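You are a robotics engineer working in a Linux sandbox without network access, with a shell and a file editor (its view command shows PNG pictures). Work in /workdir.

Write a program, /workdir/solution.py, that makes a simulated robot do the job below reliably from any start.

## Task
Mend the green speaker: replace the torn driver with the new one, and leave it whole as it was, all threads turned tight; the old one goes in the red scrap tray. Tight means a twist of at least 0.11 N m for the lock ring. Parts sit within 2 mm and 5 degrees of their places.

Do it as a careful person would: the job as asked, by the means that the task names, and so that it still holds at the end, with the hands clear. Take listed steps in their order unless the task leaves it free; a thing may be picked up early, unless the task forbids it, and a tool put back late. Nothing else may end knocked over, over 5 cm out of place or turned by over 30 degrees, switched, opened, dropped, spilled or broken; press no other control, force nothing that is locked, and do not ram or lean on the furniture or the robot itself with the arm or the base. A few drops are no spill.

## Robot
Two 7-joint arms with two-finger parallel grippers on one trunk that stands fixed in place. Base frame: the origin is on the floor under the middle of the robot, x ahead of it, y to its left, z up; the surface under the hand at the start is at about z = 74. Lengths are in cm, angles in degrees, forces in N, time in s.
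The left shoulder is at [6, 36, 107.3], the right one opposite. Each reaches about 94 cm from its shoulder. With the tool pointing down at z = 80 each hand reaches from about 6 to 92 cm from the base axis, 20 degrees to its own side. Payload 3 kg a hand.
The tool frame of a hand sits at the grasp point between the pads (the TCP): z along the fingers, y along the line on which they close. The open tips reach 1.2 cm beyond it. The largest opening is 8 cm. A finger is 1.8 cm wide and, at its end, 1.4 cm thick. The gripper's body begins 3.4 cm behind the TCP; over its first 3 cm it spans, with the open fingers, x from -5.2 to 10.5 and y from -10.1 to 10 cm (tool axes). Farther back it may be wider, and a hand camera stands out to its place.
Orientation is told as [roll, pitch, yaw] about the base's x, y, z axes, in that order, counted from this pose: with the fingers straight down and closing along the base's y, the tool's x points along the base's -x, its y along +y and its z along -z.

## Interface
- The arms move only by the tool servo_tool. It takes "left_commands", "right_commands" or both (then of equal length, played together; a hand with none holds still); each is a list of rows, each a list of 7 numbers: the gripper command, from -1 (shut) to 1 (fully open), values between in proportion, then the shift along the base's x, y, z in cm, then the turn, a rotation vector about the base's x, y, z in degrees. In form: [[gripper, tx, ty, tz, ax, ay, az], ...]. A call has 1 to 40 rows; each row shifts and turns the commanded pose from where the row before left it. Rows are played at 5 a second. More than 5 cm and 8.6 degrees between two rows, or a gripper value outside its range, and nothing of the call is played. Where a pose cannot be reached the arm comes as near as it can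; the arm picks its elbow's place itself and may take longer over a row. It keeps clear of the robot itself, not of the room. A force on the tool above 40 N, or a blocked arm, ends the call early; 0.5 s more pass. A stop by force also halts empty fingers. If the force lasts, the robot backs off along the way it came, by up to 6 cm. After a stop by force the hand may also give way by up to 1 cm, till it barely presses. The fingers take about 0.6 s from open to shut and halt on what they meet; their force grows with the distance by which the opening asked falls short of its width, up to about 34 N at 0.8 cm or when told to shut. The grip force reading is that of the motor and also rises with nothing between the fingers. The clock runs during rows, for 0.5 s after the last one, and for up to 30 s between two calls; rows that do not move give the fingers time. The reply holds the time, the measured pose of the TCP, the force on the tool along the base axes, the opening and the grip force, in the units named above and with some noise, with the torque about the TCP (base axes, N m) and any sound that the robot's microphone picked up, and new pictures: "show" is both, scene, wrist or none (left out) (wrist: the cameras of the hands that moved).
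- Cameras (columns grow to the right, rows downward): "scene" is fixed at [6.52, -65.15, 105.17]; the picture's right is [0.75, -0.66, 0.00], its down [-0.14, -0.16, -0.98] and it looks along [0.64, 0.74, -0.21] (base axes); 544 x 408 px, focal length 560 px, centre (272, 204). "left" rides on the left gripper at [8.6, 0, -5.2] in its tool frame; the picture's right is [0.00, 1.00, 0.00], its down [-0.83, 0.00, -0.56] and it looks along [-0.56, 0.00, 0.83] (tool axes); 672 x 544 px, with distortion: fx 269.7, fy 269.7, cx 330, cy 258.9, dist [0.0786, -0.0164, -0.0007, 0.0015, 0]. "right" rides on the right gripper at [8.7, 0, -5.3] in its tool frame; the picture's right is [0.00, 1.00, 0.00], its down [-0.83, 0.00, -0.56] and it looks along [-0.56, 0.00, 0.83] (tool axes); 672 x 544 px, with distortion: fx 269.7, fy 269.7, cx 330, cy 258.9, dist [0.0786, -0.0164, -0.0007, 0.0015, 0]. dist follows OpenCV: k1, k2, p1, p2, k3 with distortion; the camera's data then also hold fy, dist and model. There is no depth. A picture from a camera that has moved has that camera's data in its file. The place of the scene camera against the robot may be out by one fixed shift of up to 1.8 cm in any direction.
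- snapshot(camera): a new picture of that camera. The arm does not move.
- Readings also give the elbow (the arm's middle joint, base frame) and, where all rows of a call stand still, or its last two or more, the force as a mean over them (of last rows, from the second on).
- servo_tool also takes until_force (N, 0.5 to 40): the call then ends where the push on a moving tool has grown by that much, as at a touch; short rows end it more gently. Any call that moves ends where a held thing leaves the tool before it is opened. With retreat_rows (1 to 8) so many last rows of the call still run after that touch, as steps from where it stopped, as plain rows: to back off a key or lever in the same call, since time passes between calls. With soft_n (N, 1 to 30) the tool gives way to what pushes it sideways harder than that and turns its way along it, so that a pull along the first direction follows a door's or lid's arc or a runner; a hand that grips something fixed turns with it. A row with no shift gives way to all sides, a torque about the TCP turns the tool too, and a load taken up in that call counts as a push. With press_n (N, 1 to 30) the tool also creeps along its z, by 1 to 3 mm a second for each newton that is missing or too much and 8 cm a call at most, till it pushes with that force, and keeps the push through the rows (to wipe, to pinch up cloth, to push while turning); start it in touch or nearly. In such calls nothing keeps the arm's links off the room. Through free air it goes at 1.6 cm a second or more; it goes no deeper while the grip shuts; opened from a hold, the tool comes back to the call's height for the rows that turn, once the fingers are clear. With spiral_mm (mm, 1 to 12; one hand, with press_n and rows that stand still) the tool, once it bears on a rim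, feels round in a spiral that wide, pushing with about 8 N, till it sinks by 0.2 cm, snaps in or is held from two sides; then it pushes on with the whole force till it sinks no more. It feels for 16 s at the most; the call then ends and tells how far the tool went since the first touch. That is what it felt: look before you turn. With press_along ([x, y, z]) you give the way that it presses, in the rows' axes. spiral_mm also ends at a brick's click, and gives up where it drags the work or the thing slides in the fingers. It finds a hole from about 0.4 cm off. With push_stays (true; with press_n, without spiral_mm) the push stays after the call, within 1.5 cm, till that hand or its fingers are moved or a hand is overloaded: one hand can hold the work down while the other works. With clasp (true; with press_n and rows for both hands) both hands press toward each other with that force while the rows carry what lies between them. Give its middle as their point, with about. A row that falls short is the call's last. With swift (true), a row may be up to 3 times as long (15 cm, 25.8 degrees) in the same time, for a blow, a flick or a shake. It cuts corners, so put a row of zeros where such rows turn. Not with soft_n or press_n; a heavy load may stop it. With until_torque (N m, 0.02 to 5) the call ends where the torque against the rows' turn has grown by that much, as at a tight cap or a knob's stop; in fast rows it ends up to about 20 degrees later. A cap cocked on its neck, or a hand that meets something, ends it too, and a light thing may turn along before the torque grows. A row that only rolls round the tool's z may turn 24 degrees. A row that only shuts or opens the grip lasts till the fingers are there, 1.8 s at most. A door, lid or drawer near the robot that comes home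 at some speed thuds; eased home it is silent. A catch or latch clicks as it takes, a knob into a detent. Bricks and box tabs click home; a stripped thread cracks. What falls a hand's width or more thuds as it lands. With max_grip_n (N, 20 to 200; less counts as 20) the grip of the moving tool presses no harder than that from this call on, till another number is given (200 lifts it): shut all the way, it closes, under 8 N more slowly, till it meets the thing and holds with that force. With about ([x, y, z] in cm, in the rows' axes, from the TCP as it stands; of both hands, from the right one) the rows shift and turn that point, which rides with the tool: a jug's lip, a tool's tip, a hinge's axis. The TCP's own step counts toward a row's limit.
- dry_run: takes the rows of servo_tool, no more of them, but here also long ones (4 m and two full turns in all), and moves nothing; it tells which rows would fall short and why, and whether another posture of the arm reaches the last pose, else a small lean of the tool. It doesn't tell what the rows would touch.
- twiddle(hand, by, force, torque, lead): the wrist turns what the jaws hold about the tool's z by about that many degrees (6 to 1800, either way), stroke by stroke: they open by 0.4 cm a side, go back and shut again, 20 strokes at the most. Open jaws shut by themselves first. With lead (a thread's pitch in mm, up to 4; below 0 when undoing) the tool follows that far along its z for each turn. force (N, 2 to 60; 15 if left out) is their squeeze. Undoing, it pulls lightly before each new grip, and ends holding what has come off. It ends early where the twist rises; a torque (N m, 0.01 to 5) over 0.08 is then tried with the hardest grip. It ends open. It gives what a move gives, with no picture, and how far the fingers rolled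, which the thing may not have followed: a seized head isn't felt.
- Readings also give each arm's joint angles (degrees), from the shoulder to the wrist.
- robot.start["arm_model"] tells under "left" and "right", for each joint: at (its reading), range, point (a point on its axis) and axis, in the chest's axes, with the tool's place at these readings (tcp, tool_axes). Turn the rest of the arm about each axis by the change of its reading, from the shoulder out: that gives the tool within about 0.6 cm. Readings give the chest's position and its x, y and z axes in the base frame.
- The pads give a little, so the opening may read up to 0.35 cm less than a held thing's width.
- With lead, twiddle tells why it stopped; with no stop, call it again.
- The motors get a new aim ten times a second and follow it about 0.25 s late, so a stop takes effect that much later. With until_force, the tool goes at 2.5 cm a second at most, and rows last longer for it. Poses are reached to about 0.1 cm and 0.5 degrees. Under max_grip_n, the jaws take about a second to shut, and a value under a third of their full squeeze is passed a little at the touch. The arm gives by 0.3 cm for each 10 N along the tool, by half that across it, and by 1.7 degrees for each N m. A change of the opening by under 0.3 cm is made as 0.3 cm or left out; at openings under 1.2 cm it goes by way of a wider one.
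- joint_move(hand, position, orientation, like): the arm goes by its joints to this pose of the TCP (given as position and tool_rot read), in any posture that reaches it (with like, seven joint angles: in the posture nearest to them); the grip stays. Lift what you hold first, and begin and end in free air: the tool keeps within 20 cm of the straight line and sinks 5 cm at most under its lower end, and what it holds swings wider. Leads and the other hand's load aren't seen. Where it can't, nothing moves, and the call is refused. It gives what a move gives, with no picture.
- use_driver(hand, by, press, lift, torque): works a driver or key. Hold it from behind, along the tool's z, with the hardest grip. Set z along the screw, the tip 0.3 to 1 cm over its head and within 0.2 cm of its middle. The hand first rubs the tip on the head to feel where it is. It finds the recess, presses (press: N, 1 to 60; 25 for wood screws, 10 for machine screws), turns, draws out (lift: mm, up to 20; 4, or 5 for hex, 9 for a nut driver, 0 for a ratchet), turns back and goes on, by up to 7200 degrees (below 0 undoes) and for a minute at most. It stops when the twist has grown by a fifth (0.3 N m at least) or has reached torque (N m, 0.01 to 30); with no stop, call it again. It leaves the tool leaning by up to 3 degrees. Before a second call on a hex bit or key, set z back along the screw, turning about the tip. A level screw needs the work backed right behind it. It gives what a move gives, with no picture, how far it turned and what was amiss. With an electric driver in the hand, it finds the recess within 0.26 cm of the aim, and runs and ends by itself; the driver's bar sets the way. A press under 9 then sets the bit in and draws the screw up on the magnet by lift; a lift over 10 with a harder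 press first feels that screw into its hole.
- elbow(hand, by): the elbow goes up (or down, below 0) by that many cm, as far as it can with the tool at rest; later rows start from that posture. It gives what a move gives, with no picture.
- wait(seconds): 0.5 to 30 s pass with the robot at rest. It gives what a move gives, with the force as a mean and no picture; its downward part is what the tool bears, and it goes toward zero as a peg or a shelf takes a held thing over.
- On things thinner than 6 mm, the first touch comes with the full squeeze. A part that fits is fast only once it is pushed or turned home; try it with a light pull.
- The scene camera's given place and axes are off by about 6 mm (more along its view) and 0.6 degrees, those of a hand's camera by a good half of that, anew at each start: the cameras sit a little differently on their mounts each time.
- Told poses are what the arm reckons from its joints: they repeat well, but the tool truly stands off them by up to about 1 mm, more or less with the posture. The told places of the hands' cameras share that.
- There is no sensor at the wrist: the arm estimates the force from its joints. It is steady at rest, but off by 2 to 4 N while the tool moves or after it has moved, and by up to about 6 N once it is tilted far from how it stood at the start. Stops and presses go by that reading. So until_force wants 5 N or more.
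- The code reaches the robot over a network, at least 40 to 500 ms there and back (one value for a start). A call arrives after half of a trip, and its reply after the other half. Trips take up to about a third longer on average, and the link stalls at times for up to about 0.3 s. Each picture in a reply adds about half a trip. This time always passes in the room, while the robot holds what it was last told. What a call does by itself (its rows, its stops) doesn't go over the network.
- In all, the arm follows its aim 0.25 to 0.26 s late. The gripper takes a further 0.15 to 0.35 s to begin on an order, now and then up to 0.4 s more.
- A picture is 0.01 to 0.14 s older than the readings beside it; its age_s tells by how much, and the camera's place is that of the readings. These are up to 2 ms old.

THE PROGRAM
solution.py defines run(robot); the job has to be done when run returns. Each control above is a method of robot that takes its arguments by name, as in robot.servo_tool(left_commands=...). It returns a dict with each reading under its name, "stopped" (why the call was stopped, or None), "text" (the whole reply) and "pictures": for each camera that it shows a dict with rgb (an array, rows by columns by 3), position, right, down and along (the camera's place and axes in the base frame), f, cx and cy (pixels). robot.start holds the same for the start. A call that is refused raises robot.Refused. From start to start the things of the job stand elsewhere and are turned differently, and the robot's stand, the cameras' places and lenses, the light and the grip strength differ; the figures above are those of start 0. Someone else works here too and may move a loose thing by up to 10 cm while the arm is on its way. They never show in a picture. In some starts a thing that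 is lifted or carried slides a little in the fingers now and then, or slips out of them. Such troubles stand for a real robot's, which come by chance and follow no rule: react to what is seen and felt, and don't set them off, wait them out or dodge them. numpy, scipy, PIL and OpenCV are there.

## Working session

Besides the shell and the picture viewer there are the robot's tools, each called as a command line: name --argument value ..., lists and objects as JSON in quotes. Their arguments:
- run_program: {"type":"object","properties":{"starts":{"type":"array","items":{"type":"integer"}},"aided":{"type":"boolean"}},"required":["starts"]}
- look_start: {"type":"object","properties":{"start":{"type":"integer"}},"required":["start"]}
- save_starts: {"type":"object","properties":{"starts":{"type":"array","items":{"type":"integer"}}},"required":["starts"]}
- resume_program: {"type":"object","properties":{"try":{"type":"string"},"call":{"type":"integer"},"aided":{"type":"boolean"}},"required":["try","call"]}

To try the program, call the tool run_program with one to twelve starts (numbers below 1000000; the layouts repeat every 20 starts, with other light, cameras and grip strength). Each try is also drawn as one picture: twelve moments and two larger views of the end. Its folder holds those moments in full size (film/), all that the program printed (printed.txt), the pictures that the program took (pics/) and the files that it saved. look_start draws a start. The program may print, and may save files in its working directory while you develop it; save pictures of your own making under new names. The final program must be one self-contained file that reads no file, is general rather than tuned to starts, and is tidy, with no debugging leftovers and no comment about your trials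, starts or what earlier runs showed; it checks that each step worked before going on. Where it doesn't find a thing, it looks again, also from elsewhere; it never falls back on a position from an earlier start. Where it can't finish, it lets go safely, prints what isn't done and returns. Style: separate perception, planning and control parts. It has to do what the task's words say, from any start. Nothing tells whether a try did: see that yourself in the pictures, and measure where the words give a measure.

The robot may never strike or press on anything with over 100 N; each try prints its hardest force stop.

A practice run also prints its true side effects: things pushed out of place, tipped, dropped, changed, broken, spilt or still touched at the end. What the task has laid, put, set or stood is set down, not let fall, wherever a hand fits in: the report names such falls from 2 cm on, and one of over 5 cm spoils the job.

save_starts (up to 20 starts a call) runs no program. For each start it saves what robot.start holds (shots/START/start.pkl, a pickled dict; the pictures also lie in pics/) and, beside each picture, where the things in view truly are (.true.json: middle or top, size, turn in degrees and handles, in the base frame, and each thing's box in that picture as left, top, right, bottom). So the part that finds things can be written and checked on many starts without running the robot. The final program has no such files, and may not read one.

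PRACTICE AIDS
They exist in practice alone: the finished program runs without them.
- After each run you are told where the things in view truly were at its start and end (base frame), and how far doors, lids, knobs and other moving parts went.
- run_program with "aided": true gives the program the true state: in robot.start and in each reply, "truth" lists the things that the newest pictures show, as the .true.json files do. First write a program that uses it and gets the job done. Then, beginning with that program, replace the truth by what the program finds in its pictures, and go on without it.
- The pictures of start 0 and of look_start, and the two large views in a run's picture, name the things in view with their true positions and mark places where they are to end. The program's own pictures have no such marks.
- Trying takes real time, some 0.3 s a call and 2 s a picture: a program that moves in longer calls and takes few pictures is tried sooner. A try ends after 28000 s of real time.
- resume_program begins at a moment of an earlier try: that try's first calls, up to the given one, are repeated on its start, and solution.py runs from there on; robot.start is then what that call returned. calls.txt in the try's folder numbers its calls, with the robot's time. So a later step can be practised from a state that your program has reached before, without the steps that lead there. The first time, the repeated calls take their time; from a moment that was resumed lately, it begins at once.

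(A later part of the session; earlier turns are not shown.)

```bash
cd /workdir && wc -l src/*.py && cat src/1_head.py && cat src/2_perception.py
```

```text
  251 src/1_head.py
  243 src/2_perception.py
  256 src/3_planning.py
  718 src/4_control.py
 1468 total
"""Replace the torn driver of the green speaker.

Grille, lock ring and gasket come off and are parked on the mat, the torn driver goes into the scrap tray,
and the speaker is rebuilt round the new one. Lengths are in cm, angles in degrees, forces in N.
"""
from collections import Counter
from contextlib import contextmanager, suppress
from dataclasses import dataclass, replace
from functools import cached_property

import cv2
import numpy as np
from scipy.optimize import least_squares
from scipy.spatial.transform import Rotation

# ======================================================================================================
# Geometry
# ======================================================================================================

UP = np.array([0.0, 0.0, 1.0])
NOMINAL_TABLE = 74.0

# The hand's frame is the TCP's, turned so that z is up and the camera towards -x when the fingers point down.
TIP = 1.2
CAMERA = np.array([-8.7, 0.0, 5.3])
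FINGER_HALF_WIDTH = 0.9
FINGER_LEVELS = (-TIP, 1.0, 3.4)
FINGER_INSIDE = (0.0, 0.0, 1.2)
FINGER_OUTSIDE = (1.4, 1.7, 4.4)


def unit(vector):
    return vector / np.maximum(np.linalg.norm(vector, axis=-1, keepdims=True), 1e-9)


def wrap(angle, period=360.0):
    return (angle + period / 2) % period - period / 2


def bearing(vector):
    return np.degrees(np.arctan2(vector[1], vector[0]))


def apart(one, other):
    """Horizontal distance between two places."""
    return np.linalg.norm(np.subtract(one, other)[..., :2], axis=-1)


def turned(yaw, pitch=0.0, roll=0.0):
    return Rotation.from_euler("xyz", [roll, pitch, yaw], degrees=True)


def lattice(*axes):
    return np.stack(np.meshgrid(*axes, indexing="ij"), -1).reshape(-1, len(axes)).astype(float)


@dataclass(frozen=True)
class Pose:
    place: np.ndarray
    turn: Rotation

    def __mul__(self, other):
        return Pose(self.apply(other.place), self.turn * other.turn)

    def inv(self):
        return Pose(-self.turn.inv().apply(self.place), self.turn.inv())

    def apply(self, points):
        return np.asarray(points, float) @ self.turn.as_matrix().T + self.place

    def shifted(self, shift):
        return Pose(self.place + shift, self.turn)

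    @cached_property
    def axis(self):
        return self.turn.apply(UP)

    @cached_property
    def tilt(self):
        return np.degrees(np.arccos(np.clip(self.axis[2], -1, 1)))

    @property
    def yaw(self):
        return bearing(self.turn.apply([1.0, 0.0, 0.0]))


# ======================================================================================================
# Models of the things
# ======================================================================================================

GREEN, ORANGE, PALE, DARK, RED, SHINY = range(6)   # shiny metal is pale where it mirrors the ceiling
OUT, IN, TOP, BOTTOM, ANY = (1, 0), (-1, 0), (0, 1), (0, -1), (0, 0)


def circle(count=48):
    """An outline: its core points and the outward direction at each."""
    angle = np.arange(count) * 2 * np.pi / count
    return np.zeros((count, 3)), np.c_[np.cos(angle), np.sin(angle), np.zeros(count)]


def rectangle(half_x, half_y, count=12):
    """An outline of four straight sides that stop short of the corners."""
    along = np.linspace(-0.8, 0.8, count)[:, None]
    x, y = np.eye(3)[:2]
    sides = [(s * x, half_x, y * half_y) for s in (1, -1)] + [(s * y, half_y, x * half_x) for s in (1, -1)]
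    return (np.vstack([out * half + along * span for out, half, span in sides]),
            np.vstack([np.tile(out, (count, 1)) for out, _, _ in sides]))


def loop(outline, offset, z):
    core, out = outline
    return core + offset * out + z * UP


def border(outline, offset, z, face, inward, colour, hidden_face=None):
    """Edge elements (point, tangent, face normal, normal that must look away, colour) round a coloured face."""
    out = outline[1]
    normal, towards, away = (a * out + b * UP for a, b in (face, inward, hidden_face or np.negative(face)))
    return np.c_[loop(outline, offset, z), np.cross(normal, towards), normal, away, np.full(len(out), colour)]


def corner(outline, offset, z, one, other, colour):
    """Edge elements of a square corner, which shows as an outline where just one of its faces is in sight."""
    return np.vstack([border(outline, offset, z, a, np.negative(b), colour, b)
                      for a, b in ((one, other), (other, one))])


def spots(outline, offset, z, colour, present=True, face=TOP):
    """Points (place, colour, sign, face normal) at which a colour has to be present, or absent."""
    points = loop(outline, offset, z)
    return np.c_[points, np.full((len(points), 2), (colour, 1 if present else -1)), face[0] * outline[1] + face[1] * UP]


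@dataclass(frozen=True, eq=False)
class Thing:
    """A rigid shape about its own origin, which for a part is the middle of the band it is gripped by."""
    name: str
    edges: np.ndarray
    spots: np.ndarray
    hull: np.ndarray
    symmetry: float = 0.0   # the turn after which it looks the same; 0 if it is round
    widths: tuple = ()      # between the pads, the usual one first
    opening: float = 0.0    # of the fingers on their way to it
    grip: tuple = (0.0, 0.0, 0.0)   # the TCP's place when it is gripped
    seat: float = 0.0       # the origin's height over the table in the whole speaker

    def spots_for(self, turn):
        """The spots that face upward."""
        faces = self.spots[:, 5:]
        return self.spots[(turn.apply(faces)[:, 2] > 0.3) | ~faces.any(1)]

    @cached_property
    def has_back(self):
        return (self.spots[:, 7] < 0).any()

    @cached_property
    def foot(self):
        return -self.hull[:, 2].min()

    @cached_property
    def radius(self):
        return apart(self.hull, 0).max()


def box_hull(half_x, half_y, low, high):
    return lattice(np.linspace(-half_x, half_x, 5), np.linspace(-half_y, half_y, 5), (low, high))


def round_hull(*rims):
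    return np.vstack([loop(circle(16), radius, z) for radius, z in rims])


def driver(name):
    return Thing(
        name,
        edges=np.vstack([DRIVER_FACE,
                         border(circle(), 1.89, -0.25, OUT, TOP, DARK, BOTTOM),
                         border(circle(), 1.89, -0.25, CONE, IN, DARK, OUT),
                         border(circle(24), 1.5, -0.25, CONE, BOTTOM, SHINY, TOP),
                         border(circle(24), 1.1, -1.35, CONE, TOP, SHINY),
                         border(circle(24), 1.1, -1.95, OUT, BOTTOM, SHINY, (-CONE[0], -CONE[1])),
                         border(circle(24), 1.08, -2.13, BOTTOM, IN, PALE)]),
        spots=np.vstack([spots(circle(10), 1.6, 0.25, DARK),
                         spots(circle(4), 0.15, 0.1, ORANGE),
                         spots(circle(6), 2.4, 0.0, DARK, False),
                         spots(circle(12), 1.85, 0.0, DARK, face=OUT),
                         spots(circle(12), 2.6, 0.0, DARK, False, OUT),
                         spots(circle(16), 1.15, -0.8, PALE, face=(0.9, -0.25)),
                         spots(circle(16), 1.1, -1.65, DARK, face=(0.9, -0.25)),
                         spots(circle(8), 0.7, -2.13, PALE, face=BOTTOM),
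                         spots(circle(10), 1.72, -0.25, DARK, face=BOTTOM),
                         spots(circle(6), 2.4, 0.0, DARK, False, BOTTOM)]),
        hull=round_hull((1.9, 0.25), (1.9, -0.25), (1.5, 0.47), (1.1, -2.13)),
        widths=(3.7,), opening=6.0, grip=(0.0, 0.0, 0.97), seat=4.75)


CONE = (0.9, -0.44)   # a driver's underside is in sight where the cone round its flange and magnet is
DRIVER_FACE = np.vstack([corner(circle(), 1.89, 0.25, TOP, OUT, DARK),
                         border(circle(24), 0.39, 0.05, (0.7, 0.7), IN, ORANGE, (0.3, -1))])
TORN, NEW = driver("torn driver"), driver("new driver")
DRIVERS = (TORN, NEW)
SEATED_DRIVER = replace(NEW, edges=DRIVER_FACE)   # the flange's lower rim does not show against the black neck
GRILLE = Thing(
    "grille",
    edges=np.vstack([border(rectangle(2.38, 2.88), 0, 1.15, TOP, OUT, GREEN),
                     corner(rectangle(2.77, 3.27, 6), 0, 1.15, TOP, OUT, GREEN),
                     border(rectangle(2.77, 3.27), 0, -1.15, BOTTOM, IN, GREEN, OUT)]),
    spots=np.vstack([spots(rectangle(2.6, 3.1, 3), 0, 1.15, GREEN), spots(rectangle(1.9, 2.4, 2), 0, 1.15, DARK),
                     spots(rectangle(2.6, 3.1, 2), 0, -1.15, GREEN, face=BOTTOM),
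                     spots(circle(4), 1.0, 0.0, GREEN, face=BOTTOM),
                     spots(rectangle(3.6, 4.1, 2), 0, 0.0, GREEN, False, BOTTOM),
                     *(spots(rectangle(2.8, 3.3, 3), 0, z, GREEN, z < 1.15, OUT) for z in (-0.8, 0.8, 1.8))]),
    hull=box_hull(2.8, 3.3, -1.15, 1.15), symmetry=180,
    widths=(6.58, 5.58), opening=8.0, grip=(0.0, 0.0, 0.47), seat=4.95)
RING = Thing(
    "lock ring",
    edges=np.vstack([border(circle(), 2.3, 0.8, TOP, IN, SHINY), border(circle(), 1.56, 0.8, TOP, OUT, SHINY),
                     border(circle(), 2.3, -0.8, BOTTOM, IN, SHINY),
                     border(circle(), 2.3, 0.8, OUT, BOTTOM, SHINY), border(circle(), 2.3, -0.8, OUT, TOP, SHINY),
                     border(circle(), 1.56, 0.8, IN, BOTTOM, SHINY, BOTTOM),
                     border(circle(), 1.95, -0.8, IN, TOP, SHINY, TOP)]),
    spots=np.vstack([spots(circle(10), 1.93, 0.8, PALE), spots(circle(6), 1.1, 0.8, PALE, False),
                     spots(circle(6), 2.75, 0.8, PALE, False),
                     spots(circle(10), 2.12, -0.8, PALE, face=BOTTOM), spots(circle(6), 0.6, 0.8, PALE, False, BOTTOM),
                     spots(circle(6), 2.75, -0.8, PALE, False, BOTTOM),
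                     *(spots(circle(16), 2.3, z, PALE, abs(z) < 0.8, OUT) for z in (-1.05, -0.5, 0.5, 1.05))]),
    hull=round_hull((2.3, 0.8), (2.3, -0.8)), widths=(4.5,), opening=6.4, grip=(0.0, 0.0, 1.0), seat=4.9)
GASKET = Thing(
    "gasket",
    edges=np.vstack([corner(circle(), 1.9, 0.2, TOP, OUT, ORANGE), corner(circle(), 1.51, 0.2, TOP, IN, ORANGE),
                     corner(circle(), 1.9, -0.2, BOTTOM, OUT, ORANGE)]),
    spots=np.vstack([spots(circle(12), 1.7, 0.1, ORANGE, face=ANY), spots(circle(4), 0.9, 0.0, ORANGE, False, ANY)]),
    hull=round_hull((1.9, 0.2), (1.9, -0.2)), widths=(0.42,), opening=1.9, grip=(0.0, 1.65, 1.15), seat=5.2)
TRAY = Thing(
    "scrap tray",
    edges=np.vstack([corner(rectangle(5.0, 6.5), 0, 1.4, TOP, OUT, RED),
                     corner(rectangle(5.0, 6.5, 6), 0, -1.25, BOTTOM, OUT, RED)]),
    spots=np.vstack([spots(rectangle(4.3, 5.8, 3), 0, 1.5, RED), spots(rectangle(5.8, 7.3, 3), 0, 1.5, RED, False)]),
    hull=box_hull(5.0, 6.5, -1.5, 1.5), symmetry=180)
TRAY_WALL = 0.4
LIES_ON = {GASKET: NEW, RING: GASKET, GRILLE: RING}

# The clamped speaker, about the point of the table under its axis: boxes (x from, to, y from, to, top) and its neck.
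FIXTURE_EDGES = np.vstack([border(rectangle(4.96, 6.96), 0, 0.97, TOP, IN, PALE),
                           corner(rectangle(2.77, 3.27), 0, 3.77, TOP, OUT, GREEN)])
FIXTURE = [(-5.0, 5.0, -7.0, 7.0, 1.0), (-2.5, 2.5, -4.5, 4.5, 2.6), (-0.3, 0.3, -7.0, 0.0, 2.3),
           (-0.6, 0.6, -7.9, -7.0, 2.6), (-2.8, 2.8, -3.3, 3.3, 3.8)]
PEGS = [(x - 0.2, x + 0.2, y - 0.2, y + 0.2, 4.4) for x in (-2.25, 2.25) for y in (-2.75, 2.75)]
NECK_RADIUS, BORE_RADIUS, NECK_TOP, BORE_FLOOR = 1.9, 1.5, 4.5, 1.5


# ======================================================================================================
# Perception
# ======================================================================================================

# How far a fit may move a pose: along x, y, z, then about them.
FREE = (2.0, 2.0, 1.0, 20.0, 20.0, 15.0)
FIXED = (0.0,) * 6
MOUNT_PLAY = (0.4, 0.4, 0.7, 0.4, 0.4, 0.4)
EDGE_STEP = 0.22


class View:
    """A hand camera's picture, with where it was taken from and where the fingers were."""

    def __init__(self, picture, mount, hand, gap):
        self.rgb = cv2.GaussianBlur(picture["rgb"].astype(np.float32), (0, 0), 0.8)
        self.size = np.array(self.rgb.shape[1::-1])
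        self.focal = np.array([picture["f"], picture.get("fy", picture["f"])])
        self.centre = np.array([picture["cx"], picture["cy"]])
        self.distortion = picture.get("dist", [0.0] * 5)
        self.told_origin = np.array(picture["position"], float)
        self.told_axes = np.array([picture["right"], picture["down"], picture["along"]], float)
        self.hand, self.gap = hand, gap
        self.remount(mount)

    def remount(self, mount):
        """Correct the camera's told pose by a shift and a turn in its own axes."""
        self.mount = mount
        self.origin = self.told_origin + mount[:3] @ self.told_axes
        self.axes = Rotation.from_rotvec(mount[3:], degrees=True).as_matrix() @ self.told_axes

    @cached_property
    def contrasts(self):
        """Per colour, a measure linear in brightness, which puts edges where they are."""
        r, g, b = cv2.split(self.rgb)
        pale = self.rgb.min(2) / 90
        return np.array([(2 * g - r - b) / 80, (r - b) / 120, pale, -self.rgb.max(2) / 55, (r - g) / 100, pale])

    @cached_property
    def colours(self):
        """Per colour, how much each pixel is of it, from 0 to 1, in light or in shadow."""
        r, g, b = cv2.split(self.rgb)
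        high, low = self.rgb.max(2), self.rgb.min(2)
        warm, yellow, grey = (r - g) / (r + 20), (g - b) / (r + 20), (0.3 - (high - low) / (high + 20)) / 0.12
        return np.clip([(g - np.maximum(r, b)) / (g + 20) / 0.2,
                        np.minimum((warm - 0.1) / 0.2, (yellow - 0.07) / 0.1),
                        np.minimum((low - 55) / 40, grey),
                        np.minimum((125 - high) / 40, grey),
                        np.minimum((warm - 0.2) / 0.3, (0.2 - yellow) / 0.1)], 0, 1)

    def project(self, points):
        local = (points - self.origin) @ self.axes.T
        depth = np.maximum(local[..., 2], 0.1)
        x, y = local[..., 0] / depth, local[..., 1] / depth
        k1, k2, p1, p2, k3 = self.distortion
        r2 = np.minimum(x * x + y * y, 3.5)
        radial = 1 + r2 * (k1 + r2 * (k2 + r2 * k3))
        u = x * (radial + 2 * p1 * y) + p2 * (r2 + 2 * x * x)
        v = y * (radial + 2 * p2 * x) + p1 * (r2 + 2 * y * y)
        return np.stack([u, v], -1) * self.focal + self.centre

    def pixels(self, points):
        """Row and column of each point's pixel, and whether it is in the picture."""
        at = self.project(points)
        whole = np.clip(at + 0.5, 0, self.size - 1).astype(int)
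        return whole[..., 1], whole[..., 0], ((at > 4) & (at < self.size - 5)).all(-1)

    def in_sight(self, points):
        """Whether each point is in the picture and not behind a finger."""
        local = self.hand.inv().apply(points)
        clear = self.pixels(points)[2]
        for x in (-FINGER_HALF_WIDTH, 0.0, FINGER_HALF_WIDTH):
            share = (x - CAMERA[0]) / np.maximum(local[:, 0] - CAMERA[0], 1e-3)
            _, y, z = (CAMERA + share[:, None] * (local - CAMERA)).T
            out = np.abs(y) - self.gap / 2
            clear &= ~((share < 1) & (z > -TIP - 0.15) & (out > np.interp(z, FINGER_LEVELS, FINGER_INSIDE) - 0.15)
                       & (out < np.interp(z, FINGER_LEVELS, FINGER_OUTSIDE) + 0.15))
        return clear

    def match_edges(self, edges, pose, reach):
        """For the edge elements in sight: their indices and normals, and the place, offset and height of the step."""
        points = pose.apply(edges[:, :3])
        tangent, face, away = (pose.turn.apply(edges[:, k:k + 3]) for k in (3, 6, 9))
        sight = unit(self.origin - points)
        facing = (face * sight).sum(1)
        coloured = np.where(edges[:, 12] == SHINY, 2 * facing * face[:, 2] - sight[:, 2] > 0.1, face[:, 2] > -0.2)
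        index = np.flatnonzero((facing > 0.05) & ((away * sight).sum(1) < 0.05) & coloured & self.in_sight(points))
        at = self.project(points[index])
        along = unit(self.project(points[index] + 0.01 * tangent[index]) - at)
        normal = along[:, ::-1] * (-1, 1)
        steps = np.arange(-reach - 2, reach + 2.1, 0.5)
        profile = self.contrast_at(edges[index, 12:].astype(int), at[:, None] + steps[:, None] * normal[:, None])
        rise, offsets = profile[:, 6:] - profile[:, :-6], steps[3:-3]
        best = (rise * (1 - 0.4 * (offsets / reach) ** 2))[:, 1:-1].argmax(1) + 1
        before, peak, after = (rise[np.arange(len(best)), best + k] for k in (-1, 0, 1))
        between = (after - before) / np.maximum(8 * peak - 4 * (before + after), 1e-4)
        offset = offsets[best] + np.clip(between, -0.5, 0.5)
        return index, normal, at + offset[:, None] * normal, offset, peak

    def contrast_at(self, colour, at):
        at = np.clip(at, 0, self.size - 1.001)
        (u, v), (a, b) = np.moveaxis(at.astype(int), -1, 0), np.moveaxis(at % 1, -1, 0)
        c = self.contrasts
        return ((c[colour, v, u] * (1 - a) + c[colour, v, u + 1] * a) * (1 - b)
                + (c[colour, v + 1, u] * (1 - a) + c[colour, v + 1, u + 1] * a) * b)

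    def colour_match(self, spot_list, points):
        """How well the picture has the spots' colours at these points (..., spot, 3), from 0 to 1."""
        row, column, inside = self.pixels(points)
        amount = self.colours[spot_list[:, 3].astype(int), row, column]
        return (np.where(spot_list[:, 4] > 0, amount, 1 - amount) * inside).mean(-1)


def fit(edges, views, pose, play, mount_play=FIXED, reaches=(8, 4, 2.5)):
    """Move a pose, and the camera's mount if it has play, till the edges lie on the steps in the pictures."""
    play = np.r_[play, mount_play]
    free = play > 0
    mount = views[0].mount

    def moved(values):
        change = np.zeros(12)
        change[free] = values * play[free]
        if free[6:].any():
            for view in views:
                view.remount(mount + change[6:])
        return Pose(pose.place + change[:3], Rotation.from_rotvec(change[3:6], degrees=True) * pose.turn)

    def misfit(values, matches):
        points = moved(values).apply(edges[:, :3])
        gaps = np.concatenate([((view.project(points[index]) - target) * normal).sum(1)[step > EDGE_STEP]
                               for view, (index, normal, target, _, step) in zip(views, matches)])
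        scale = reach / 5
        return np.r_[np.sign(gaps) * scale * np.sqrt(np.log1p((gaps / scale) ** 2)), 0.7 * values]

    values = np.zeros(free.sum())
    for reach in reaches:
        matches = [view.match_edges(edges, moved(values), reach) for view in views]
        values = least_squares(misfit, values, args=(matches,), method="lm", xtol=1e-4, ftol=1e-4).x
    return moved(values)


def support(edges, views, pose, tolerance=1.2):
    """The share of the edge elements in sight that lie on a step."""
    hits = np.concatenate([(np.abs(offset) < tolerance) & (step > EDGE_STEP)
                           for _, _, _, offset, step in (view.match_edges(edges, pose, 3) for view in views)])
    return hits.sum() / max(len(hits), 30)


def score(thing, views, pose):
    """How sure the pictures make it that the thing has this pose, from 0 to 1."""
    marks = thing.spots_for(pose.turn)
    points = pose.apply(marks[:, :3])
    seen = [(view, view.in_sight(points)) for view in views]
    colour = [view.colour_match(marks[keep], points[keep]) for view, keep in seen if keep.sum() > 0.4 * len(keep)]
    return support(thing.edges, views, pose) * np.mean(colour) if colour else 0.0


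def looks_torn(view, pose):
    """The torn driver's cone is much paler than its flange; the new one's is as dark."""
    cone, flange = (view.rgb[view.pixels(pose.apply(loop(circle(32), radius, z)))[:2]].mean(1)
                    for radius, z in ((0.85, 0.15), (1.68, 0.25)))
    return np.percentile(cone, 60) > 1.7 * np.median(flange)


def hole_is_dark(view, pose):
    """Whether a driver hangs under a held gasket, so that nothing else shows through it."""
    probes = np.vstack([spots(circle(24), radius, 0.0, DARK) for radius in (0.8, 1.0, 1.2)])
    points = pose.apply(probes[:, :3])
    keep = view.in_sight(points) & (view.hand.inv().apply(points)[:, 0] > 0)
    return keep.sum() > 3 and view.colour_match(probes[keep], points[keep]) > 0.7


def level_play(thing):
    """The play of a thing that stands level; the tray is so wide that its height has to take up errors of scale."""
    return 2.0, 2.0, 0.3 * (thing is TRAY), 0.0, 0.0, 15.0


def upright_turns(thing):
    return [turned(yaw) for yaw in np.arange(0, thing.symmetry or 1, 7.5)]


def level_turns(thing):
    turns = upright_turns(thing)
    return turns + [turn * turned(0, 180) for turn in turns if thing.has_back]


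def tilted_turns(thing):
    if thing.symmetry:
        return [turned(way, tilt) * turned(spin)
                for way, tilt, spin in lattice(range(0, 360, 15), range(15, 180, 15), range(0, 180, 45))]
    return [turned(way, tilt) * turned(-way) for tilt in range(10, 180 if thing.has_back else 91, 10)
            for way in np.linspace(0, 360, round(30 * np.sin(np.radians(tilt))) + 1, endpoint=False)]


def search(thing, views, ground, around, radius, turns, play, step=0.3, count=6):
    """The best poses, each with its score, in which the thing could rest on the ground near a place."""
    span = np.arange(-radius, radius + 1e-6, step)
    places = lattice(span + around[0], span + around[1], [0])
    tops = places + np.outer(ground(places) + 2 * thing.foot, UP)
    hint = np.max([view.colour_match(thing.spots[:1], tops[:, None]) for view in views], 0).reshape(len(span), -1)
    near = cv2.dilate(np.uint8(hint > 0.6), np.ones((2 * int(thing.radius / step) + 1,) * 2, np.uint8))
    places = places[near.ravel() > 0]
    found = []
    for turn in turns if len(places) else ():
        marks = thing.spots_for(turn)
        hull, points = turn.apply(thing.hull), turn.apply(marks[:, :3])
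        places[:, 2] = (ground(places[:, None] + hull) - hull[:, 2]).max(1)
        likeness = sum(view.colour_match(marks, places[:, None] + points) for view in views)
        for _ in range(count):
            best = likeness.argmax()
            found.append((likeness[best], Pose(places[best].copy(), turn)))
            likeness[apart(places, places[best]) < 1.0] = 0
    picked = []
    for _, pose in sorted(found, key=lambda item: -item[0]):
        rivals = [other for other in picked if abs(other.tilt - pose.tilt) < 28]
        if len(rivals) < count and all(apart(pose.place, other.place) > 1.0 or pose.axis @ other.axis < 0.93
                                       for other in rivals):
            picked.append(pose)
    fitted = [fit(thing.edges, views, pose, play) for pose in picked]
    return sorted(((score(thing, views, pose), pose) for pose in fitted), key=lambda item: -item[0])


class BareMat:
    """How far each place near the speaker is from anything that does not have the mat's colour."""
    CELL, HALF = 0.25, 35.0

    def __init__(self, view, speaker):
        span = np.arange(-self.HALF, self.HALF, self.CELL)
        places = lattice(span, span, [0]) + speaker.place
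        rgb = view.rgb[view.pixels(places)[:2]] + 5
        hue = rgb / rgb.sum(1, keepdims=True)
        seen = view.in_sight(places)
        mat_hue = np.median(hue[seen & (np.abs(apart(places, speaker.place) - 10) < 2)], 0)
        bare = seen & (np.linalg.norm(hue - mat_hue, axis=1) < 0.06)
        bare = cv2.medianBlur(np.uint8(bare).reshape(len(span), -1), 3)
        self.room = cv2.distanceTransform(bare, cv2.DIST_L2, 5) * self.CELL
        self.corner = speaker.place[:2] - self.HALF

    def __call__(self, points):
        cell = np.clip((points[..., :2] - self.corner) / self.CELL + 0.5, 0, len(self.room) - 1).astype(int)
        return self.room[cell[..., 0], cell[..., 1]]
```

```bash
cd /workdir && cat src/3_planning.py && cat dev/t12.py && cat mk.sh
```

```text
# ======================================================================================================
# Planning
# ======================================================================================================

# A stance is a pose of the hand as six numbers: x, y, z, roll, pitch, yaw, with the yaw not wrapped.
UPPER_ARM, FOREARM, WRIST_BACK, WRIST_ASIDE, ARM_SPAN = 32.7, 39.3, 20.7, 8.8, 70.0
FOREARM_KINK, BACKWARD_BEND = 12.1, 28.0
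YAW_RANGE = {"left": (-190.0, 100.0), "right": (-100.0, 190.0)}   # about the bearing from the shoulder
EASY_REACH, UPRIGHT_REACH = 66.0, 74.0
PITCHES = range(-35, 66, 5)
HAND_BODY = np.vstack([lattice(np.linspace(-3, 3, 5), np.linspace(-10, 10, 15), [3.4]),
                       lattice(np.linspace(-10.5, 5.2, 12), (-2.5, 0, 2.5), [3.4]),
                       lattice((-10.5, 6.5), (-4, 0, 4), (7, 12))])


def hand_pose(stance):
    return Pose(stance[:3], turned(*stance[:2:-1]))


def finger_points(gap):
    levels = np.linspace(FINGER_LEVELS[0], FINGER_LEVELS[-1], 5)
    inside, outside = (np.interp(levels, FINGER_LEVELS, side) for side in (FINGER_INSIDE, FINGER_OUTSIDE))
    return np.array([(x, sign * (gap / 2 + out), z)
                     for z, near, far in zip(levels, inside, outside) for out in np.linspace(near, far, 4)
                     for x in (-FINGER_HALF_WIDTH, 0, FINGER_HALF_WIDTH) for sign in (1, -1)])


class Ground:
    """A height map of the table with the clamped speaker, if it is known, and the given things."""
    CELL, HALF = 0.1, 45.0

    def __init__(self, centre, speaker=None, poses=()):
        self.corner = centre[:2] - self.HALF
        self.heights = {0.0: np.full((round(2 * self.HALF / self.CELL),) * 2, centre[2], np.float32)}
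        if speaker:
            for x0, x1, y0, y1, top in FIXTURE + PEGS:
                self.paint(speaker.apply(lattice((x0, x1), (y0, y1), [top])))
            self.paint(speaker.apply(loop(circle(), NECK_RADIUS, NECK_TOP)))
            self.paint(speaker.apply(loop(circle(), BORE_RADIUS, BORE_FLOOR)), hollow=True)
        for thing, pose in sorted(poses, key=lambda item: item[0] is not TRAY):
            if thing is TRAY:
                self.paint(pose.apply(thing.hull))
                self.paint(pose.apply(lattice((-1, 1), (-1, 1), [-1]) * (thing.hull.max(0) - TRAY_WALL)), hollow=True)
            else:
                self.paint(pose.apply(thing.hull))

    def paint(self, points, hollow=False):
        """Raise the map to the points' top within their outline, or cut it down to that."""
        heights = self.heights[0.0]
        inside = np.zeros(heights.shape, np.uint8)
        cv2.fillConvexPoly(inside, cv2.convexHull(self.cells(points)[:, ::-1].astype(np.int32)), 1)
        top = points[:, 2].max()
        heights[inside > 0] = top if hollow else np.maximum(heights[inside > 0], top)

    def cells(self, points):
        return np.clip((points[..., :2] - self.corner) / self.CELL + 0.5, 0, 2 * self.HALF / self.CELL - 1).astype(int)

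    def __call__(self, points, margin=0.0):
        """The greatest height within the margin of each point."""
        if margin not in self.heights:
            disc = cv2.getStructuringElement(cv2.MORPH_ELLIPSE, (2 * round(margin / self.CELL) + 1,) * 2)
            self.heights[margin] = cv2.dilate(self.heights[0.0], disc)
        cell = self.cells(points)
        return self.heights[margin][cell[..., 0], cell[..., 1]]

    def headroom(self, points, margin):
        return (points[..., 2] - self(points, margin)).min(-1)

    def rest(self, thing, pose):
        """The pose raised or lowered till the thing rests on the ground."""
        return pose.shifted(-self.headroom(pose.apply(thing.hull), 0.0) * UP)

    def crowding(self, hand, gap):
        """A cost for how near the hand comes to things; infinite if it would touch them."""
        fingers, body = hand.apply(finger_points(gap)), hand.apply(HAND_BODY)
        if self.headroom(fingers, 0.1) < -0.15 or self.headroom(body, 0.5) < 0.3:
            return np.inf
        return (sum(self.headroom(fingers, margin) < -0.15 for margin in (0.3, 0.6))
                + 2 * (self.headroom(body, 1.2) < 0.7))


@dataclass(frozen=True)
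class Reach:
    """Where an arm can put its hand."""
    side: str
    shoulder: np.ndarray
    setbacks: list   # stances that the hand did not get to, or in which it missed its part

    def doubt(self, stance):
        """A cost for being like stances that have failed, small for one and steep for more."""
        alike = sum(apart(stance, other) < 2.5 and np.abs(stance - other)[3:].max() < 20 for other in self.setbacks)
        return 5 * alike ** 3

    def allows(self, hand):
        """Whether the wrist is within the arm's span, and not bent so far backward that it would flip over."""
        outward = (hand.place - self.shoulder) * (1, 1, 0)
        outward = unit(outward - hand.axis * (outward @ hand.axis))
        wrist = hand.place + WRIST_BACK * hand.axis - WRIST_ASIDE * outward - self.shoulder
        span = np.linalg.norm(wrist)
        if span > ARM_SPAN:
            return False
        elbow_rise = np.arccos((FOREARM ** 2 + span ** 2 - UPPER_ARM ** 2) / (2 * FOREARM * span))
        forearm = turned(bearing(wrist), np.degrees(elbow_rise - np.arcsin(wrist[2] / span)) + FOREARM_KINK)
        ahead, _, up = forearm.inv().apply(-hand.axis)
        return np.degrees(np.arctan2(up, ahead)) < BACKWARD_BEND

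    def yaw_limits(self, place):
        return np.add(YAW_RANGE[self.side], bearing(place - self.shoulder))

    def stance(self, place, pitch, yaw):
        """The stance with this yaw, give or take a full turn, or None if the arm cannot take it."""
        low, high = self.yaw_limits(place)
        stance = np.r_[place, 0.0, pitch, low + (yaw - low) % 360]
        return stance if stance[5] <= high and self.allows(hand_pose(stance)) else None

    def drawn_in(self, place, distance):
        """The place, moved level towards the shoulder till it is no farther than the distance from it."""
        outward = (place - self.shoulder) * (1, 1, 0)
        return place - unit(outward) * max(0.0, np.linalg.norm(outward) - distance)

    def viewpoint(self, target, yaw, height):
        """An upright stance from which the camera sees the target: over it, or higher and short of it if it is far."""
        place = self.drawn_in(target, ARM_SPAN + WRIST_ASIDE - 2)
        short = apart(place, target)
        if short > 2:
            ahead = bearing(target - self.shoulder)
            yaw = ahead + np.clip(wrap(yaw - ahead), -60, 60)
        return np.r_[place + min(height + short, 28) * UP, 0.0, 0.0, np.clip(yaw, *self.yaw_limits(place))]


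def awkwardness(pitch, yaw, square):
    """The cost of a stance: an upright hand that is square to the speaker costs nothing."""
    return np.abs(pitch) / 2 + np.abs(wrap(yaw - square)) / 45


def grasps(part, pose, reach, ground, square):
    """The stances, each with its cost, in which the arm can take the part."""
    upright, level = pose.tilt < 6, abs(pose.tilt - 90) > 84
    depth = part.grip[2] if upright else min(part.grip[2], 0.7)
    fingers = np.vstack([finger_points(part.widths[0]), finger_points(part.opening)])
    if part.symmetry:
        sides = pose.turn.apply([(0, 1, 0), (0, -1, 0), (1, 0, 0), (-1, 0, 0)])
        yaws = [bearing(side) - 90 for side in sides if abs(side[2]) < 0.5]
    else:
        yaws = (square if level else bearing(pose.axis)) + np.arange(0, 360, 15)
    for yaw in yaws:
        axis, closing = turned(-yaw).apply(pose.axis), turned(yaw).apply([0.0, 1.0, 0.0])
        slope, skew = np.degrees(np.arctan2([axis[0], abs(axis[1])], [axis[2], np.hypot(axis[0], axis[2])]))
        if level or part is GASKET:
            slope = skew = 0
        elif skew > 30:
            continue
        wall = part.grip[1] * unit(closing - pose.axis * axis[1])
        for pitch in range(0, 31, 5) if upright else PITCHES:
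            hand = Pose(pose.place + wall + depth * turned(yaw, pitch).apply(UP), turned(yaw, pitch))
            short = -min(ground.headroom(hand.apply(fingers), 0.1), ground.headroom(hand.apply(HAND_BODY), 0.5) - 0.35)
            rise = 0 if upright else np.clip(short, 0, 0.35)
            stance = reach.stance(hand.place + rise * UP, pitch, yaw)
            if stance is not None:
                cost = awkwardness(pitch, yaw, square) / (1 if upright else 5) + abs(pitch - slope) / 20 + skew
                cost += 10 * rise + reach.doubt(stance) + ground.crowding(hand_pose(stance), part.opening)
                yield cost, stance


def shoves(part, pose, reach, ground, speaker):
    """Strokes (cost, first stance, last stance) in which the shut fingers push a hemmed-in part out onto the mat."""
    hull = pose.apply(part.hull)
    hand = np.vstack([finger_points(0.0), HAND_BODY - 0.5 * UP])
    for way in speaker.yaw + np.arange(0, 360, 30):
        ahead, aside = turned(way).apply(np.eye(3)[:2])
        slid = hull + np.linspace(0, 5, 11)[:, None, None] * ahead
        blocked = (ground(slid) > np.maximum(hull[:, 2], ground(hull)) + 0.3).any(0).mean()
        astray = abs(apart(pose.place + 5 * ahead, speaker.place) - 11) + 10 * (blocked > 0) + 30 * blocked
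        for yaw, offset in lattice(way + np.arange(0, 360, 90), np.linspace(-2.1, 2.1, 13)):
            path = pose.place + offset * aside + np.outer(np.linspace(-part.radius - 2, 2, 13), ahead)
            path += (0.15 - ground.headroom(path[:, None] + turned(yaw).apply(hand), 0.2).min()) * UP
            bite = hull[np.abs((hull - path[0]) @ aside) < 0.8, 2].max(initial=0) - (path[0, 2] - TIP)
            first, last = (reach.stance(place, 0, yaw) for place in path[[0, -1]])
            if bite > 0.25 and first is not None and last is not None and abs(first[5] - last[5]) < 1:
                cost = astray + awkwardness(0, yaw, speaker.yaw) / 3 + abs(offset) - 2 * min(bite, 1.5)
                yield cost + reach.doubt(first), first, last


def placing(part, hold, goals, reach, ground, square, seating, limit=np.inf):
    """The cost and stance that best stand the held part at one of the goals; None if the cost is over the limit."""
    upright = -np.degrees(np.arctan2(hold.axis[0], hold.axis[2]))
    pitches, yaws = [upright] if seating else [upright, *PITCHES], square + np.arange(0, 360, 15)
    if seating and part.symmetry:
        yaws = [goals[0].yaw - (turned(0, upright) * hold.turn).as_euler("xyz", degrees=True)[2]]
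    options = lattice(range(len(goals)), [pitch for pitch in pitches if PITCHES[0] <= pitch <= PITCHES[-1]], yaws)
    askew = np.abs(wrap(options[:, 1] - upright)) * (0.2 if part is TORN else 4)
    costs = options[:, 0] / 4 + awkwardness(*options.T[1:], square) + askew
    best = None
    for cost, (rank, pitch, yaw) in zip(np.sort(costs), options[costs.argsort()]):
        if cost >= limit:
            break
        goal, turn = goals[int(rank)], turned(yaw, pitch)
        pose = Pose(goal.place, turn * hold.turn)
        pose = pose if seating else ground.rest(part, pose)
        stance = reach.stance(pose.place - turn.apply(hold.place), pitch, yaw)
        if stance is not None and pose.apply(part.hull)[:, 2].min() < goal.place[2] - part.foot + 0.8:
            hand = hand_pose(stance).shifted(0.4 * UP if seating or part is GASKET else 0)
            cost += reach.doubt(stance) + ground.crowding(hand, release_gap(part))
            if cost < limit:
                limit, best = cost, (cost, stance)
    return best


def release_gap(part):
    return min(part.widths[0] + 1.4, part.opening)


def parking_places(part, speaker, bare, ground, reach, count=4):
    """Poses on the bare mat, best first: near the speaker but not behind it, with room and within easy reach."""
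    span = np.arange(-26.0, 26.1)
    places = lattice(span, span, [part.foot]) + speaker.place
    fingers = finger_points(part.opening)
    outline = speaker.turn.apply(np.vstack([part.hull, fingers[fingers[:, 2] < 1] + part.grip]))
    room = bare(places[:, None] + outline).min(1)
    headroom = ground.headroom(places[:, None] + speaker.turn.apply(HAND_BODY + part.grip), 1.2)
    cost = apart(places, speaker.place) - 2.5 * np.minimum(room, 3.0) + 10 * (headroom < 0.7)
    cost += 0.5 * np.maximum(apart(places, reach.shoulder) - EASY_REACH + 4, 0)
    cost += np.maximum(places[:, 0] - speaker.place[0], 0)
    cost[(room < 0.7) | (apart(places, reach.shoulder) > ARM_SPAN + 6)] = np.inf
    chosen = []
    while len(chosen) < count and np.isfinite(cost.min()):
        chosen.append(Pose(places[cost.argmin()], speaker.turn))
        cost[apart(places, chosen[-1].place) < 4] = np.inf
    return chosen


def tray_places(tray):
    """Poses for a driver on the tray's floor, the middle first."""
    floor = TRAY_WALL - TRAY.foot + TORN.foot
    return [tray * Pose(np.array([x, y, floor]), turned(0))
            for x, y in ((0, 0), (0, -2), (0, 2), (-1.5, -2), (-1.5, 2), (1.5, -2), (1.5, 2))]


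def route(start, goal, reach, hub, ground, points):
    """Stances from over the start to over the goal, high enough for the hand's points.

    The hand swings round only while it is upright, and far round only over the hub.
    """
    stops = [start, goal]
    swing, level = abs(goal[5] - start[5]), max(start[2], goal[2])
    if swing > 20 or abs(goal[4] - start[4]) > 6:
        first, last = (np.r_[reach.drawn_in(end[:3], UPRIGHT_REACH)[:2], level, 0, 0, end[5]]
                       if abs(end[4]) > 6 else end for end in stops)
        over_hub = [np.r_[hub[:2], level, 0, 0, end[5]] for end in stops if swing > 100]
        stops = [start, first, *over_hub, last, goal]
    way = np.vstack([np.linspace(a, b, 2 + int(np.abs((b - a) * (2, 2, 0, 0.3, 0.3, 0.3)).max()))
                     for a, b in zip(stops, stops[1:])])
    safe = max(stance[2] - ground.headroom(hand_pose(stance).apply(points), 1.2) for stance in way) + 0.9
    return [np.r_[stop[:2], max(stop[2], safe), stop[3:]] for stop in stops]


exec(open('/workdir/dev/t7.py').read().split("if __name__")[0])
run='054_start126'; L=looks(run); th=GRILLE
for k in (93,104,149):
    v=view(run,k,L); j=Repair(Rb); j.speaker=v.speaker; j.poses=dict(v.poses); S=j.speaker.place; B=BareMat(v,j.speaker)
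    print(k,v.l['stance']-(*S,0,0,0),v.poses[GRILLE].place-S)
    for tilted in (False,True):
        F=j.sightings(th,v,S,32,tilted)
        print('   ',[f'{s:.2f}({p.place[0]-S[0]:.0f},{p.place[1]-S[1]:.0f})t{p.tilt:.0f}{"+" if j.in_work_area(th,p,B) else ""}' for s,p in F[:12]])
    for yaw in (35,-35,55,-55):
        p=fit(th.edges,[v],Pose(S+(-14.4,-5.5,1.15),turned(yaw)*turned(0,180)),level_play(th)); m=th.spots_for(p.turn); print('  true',yaw,round(score(th,[v],p),2),round(v.colour_match(m,p.apply(m[:,:3])),2),end='')
    print()
#!/bin/bash
cd /workdir; cat src/[0-9]_*.py > solution.py; [ "$1" = final ] || cat dev/wrap.py $2 >> solution.py; python3 -c "import ast;ast.parse(open('solution.py').read())" && wc -l solution.py
```

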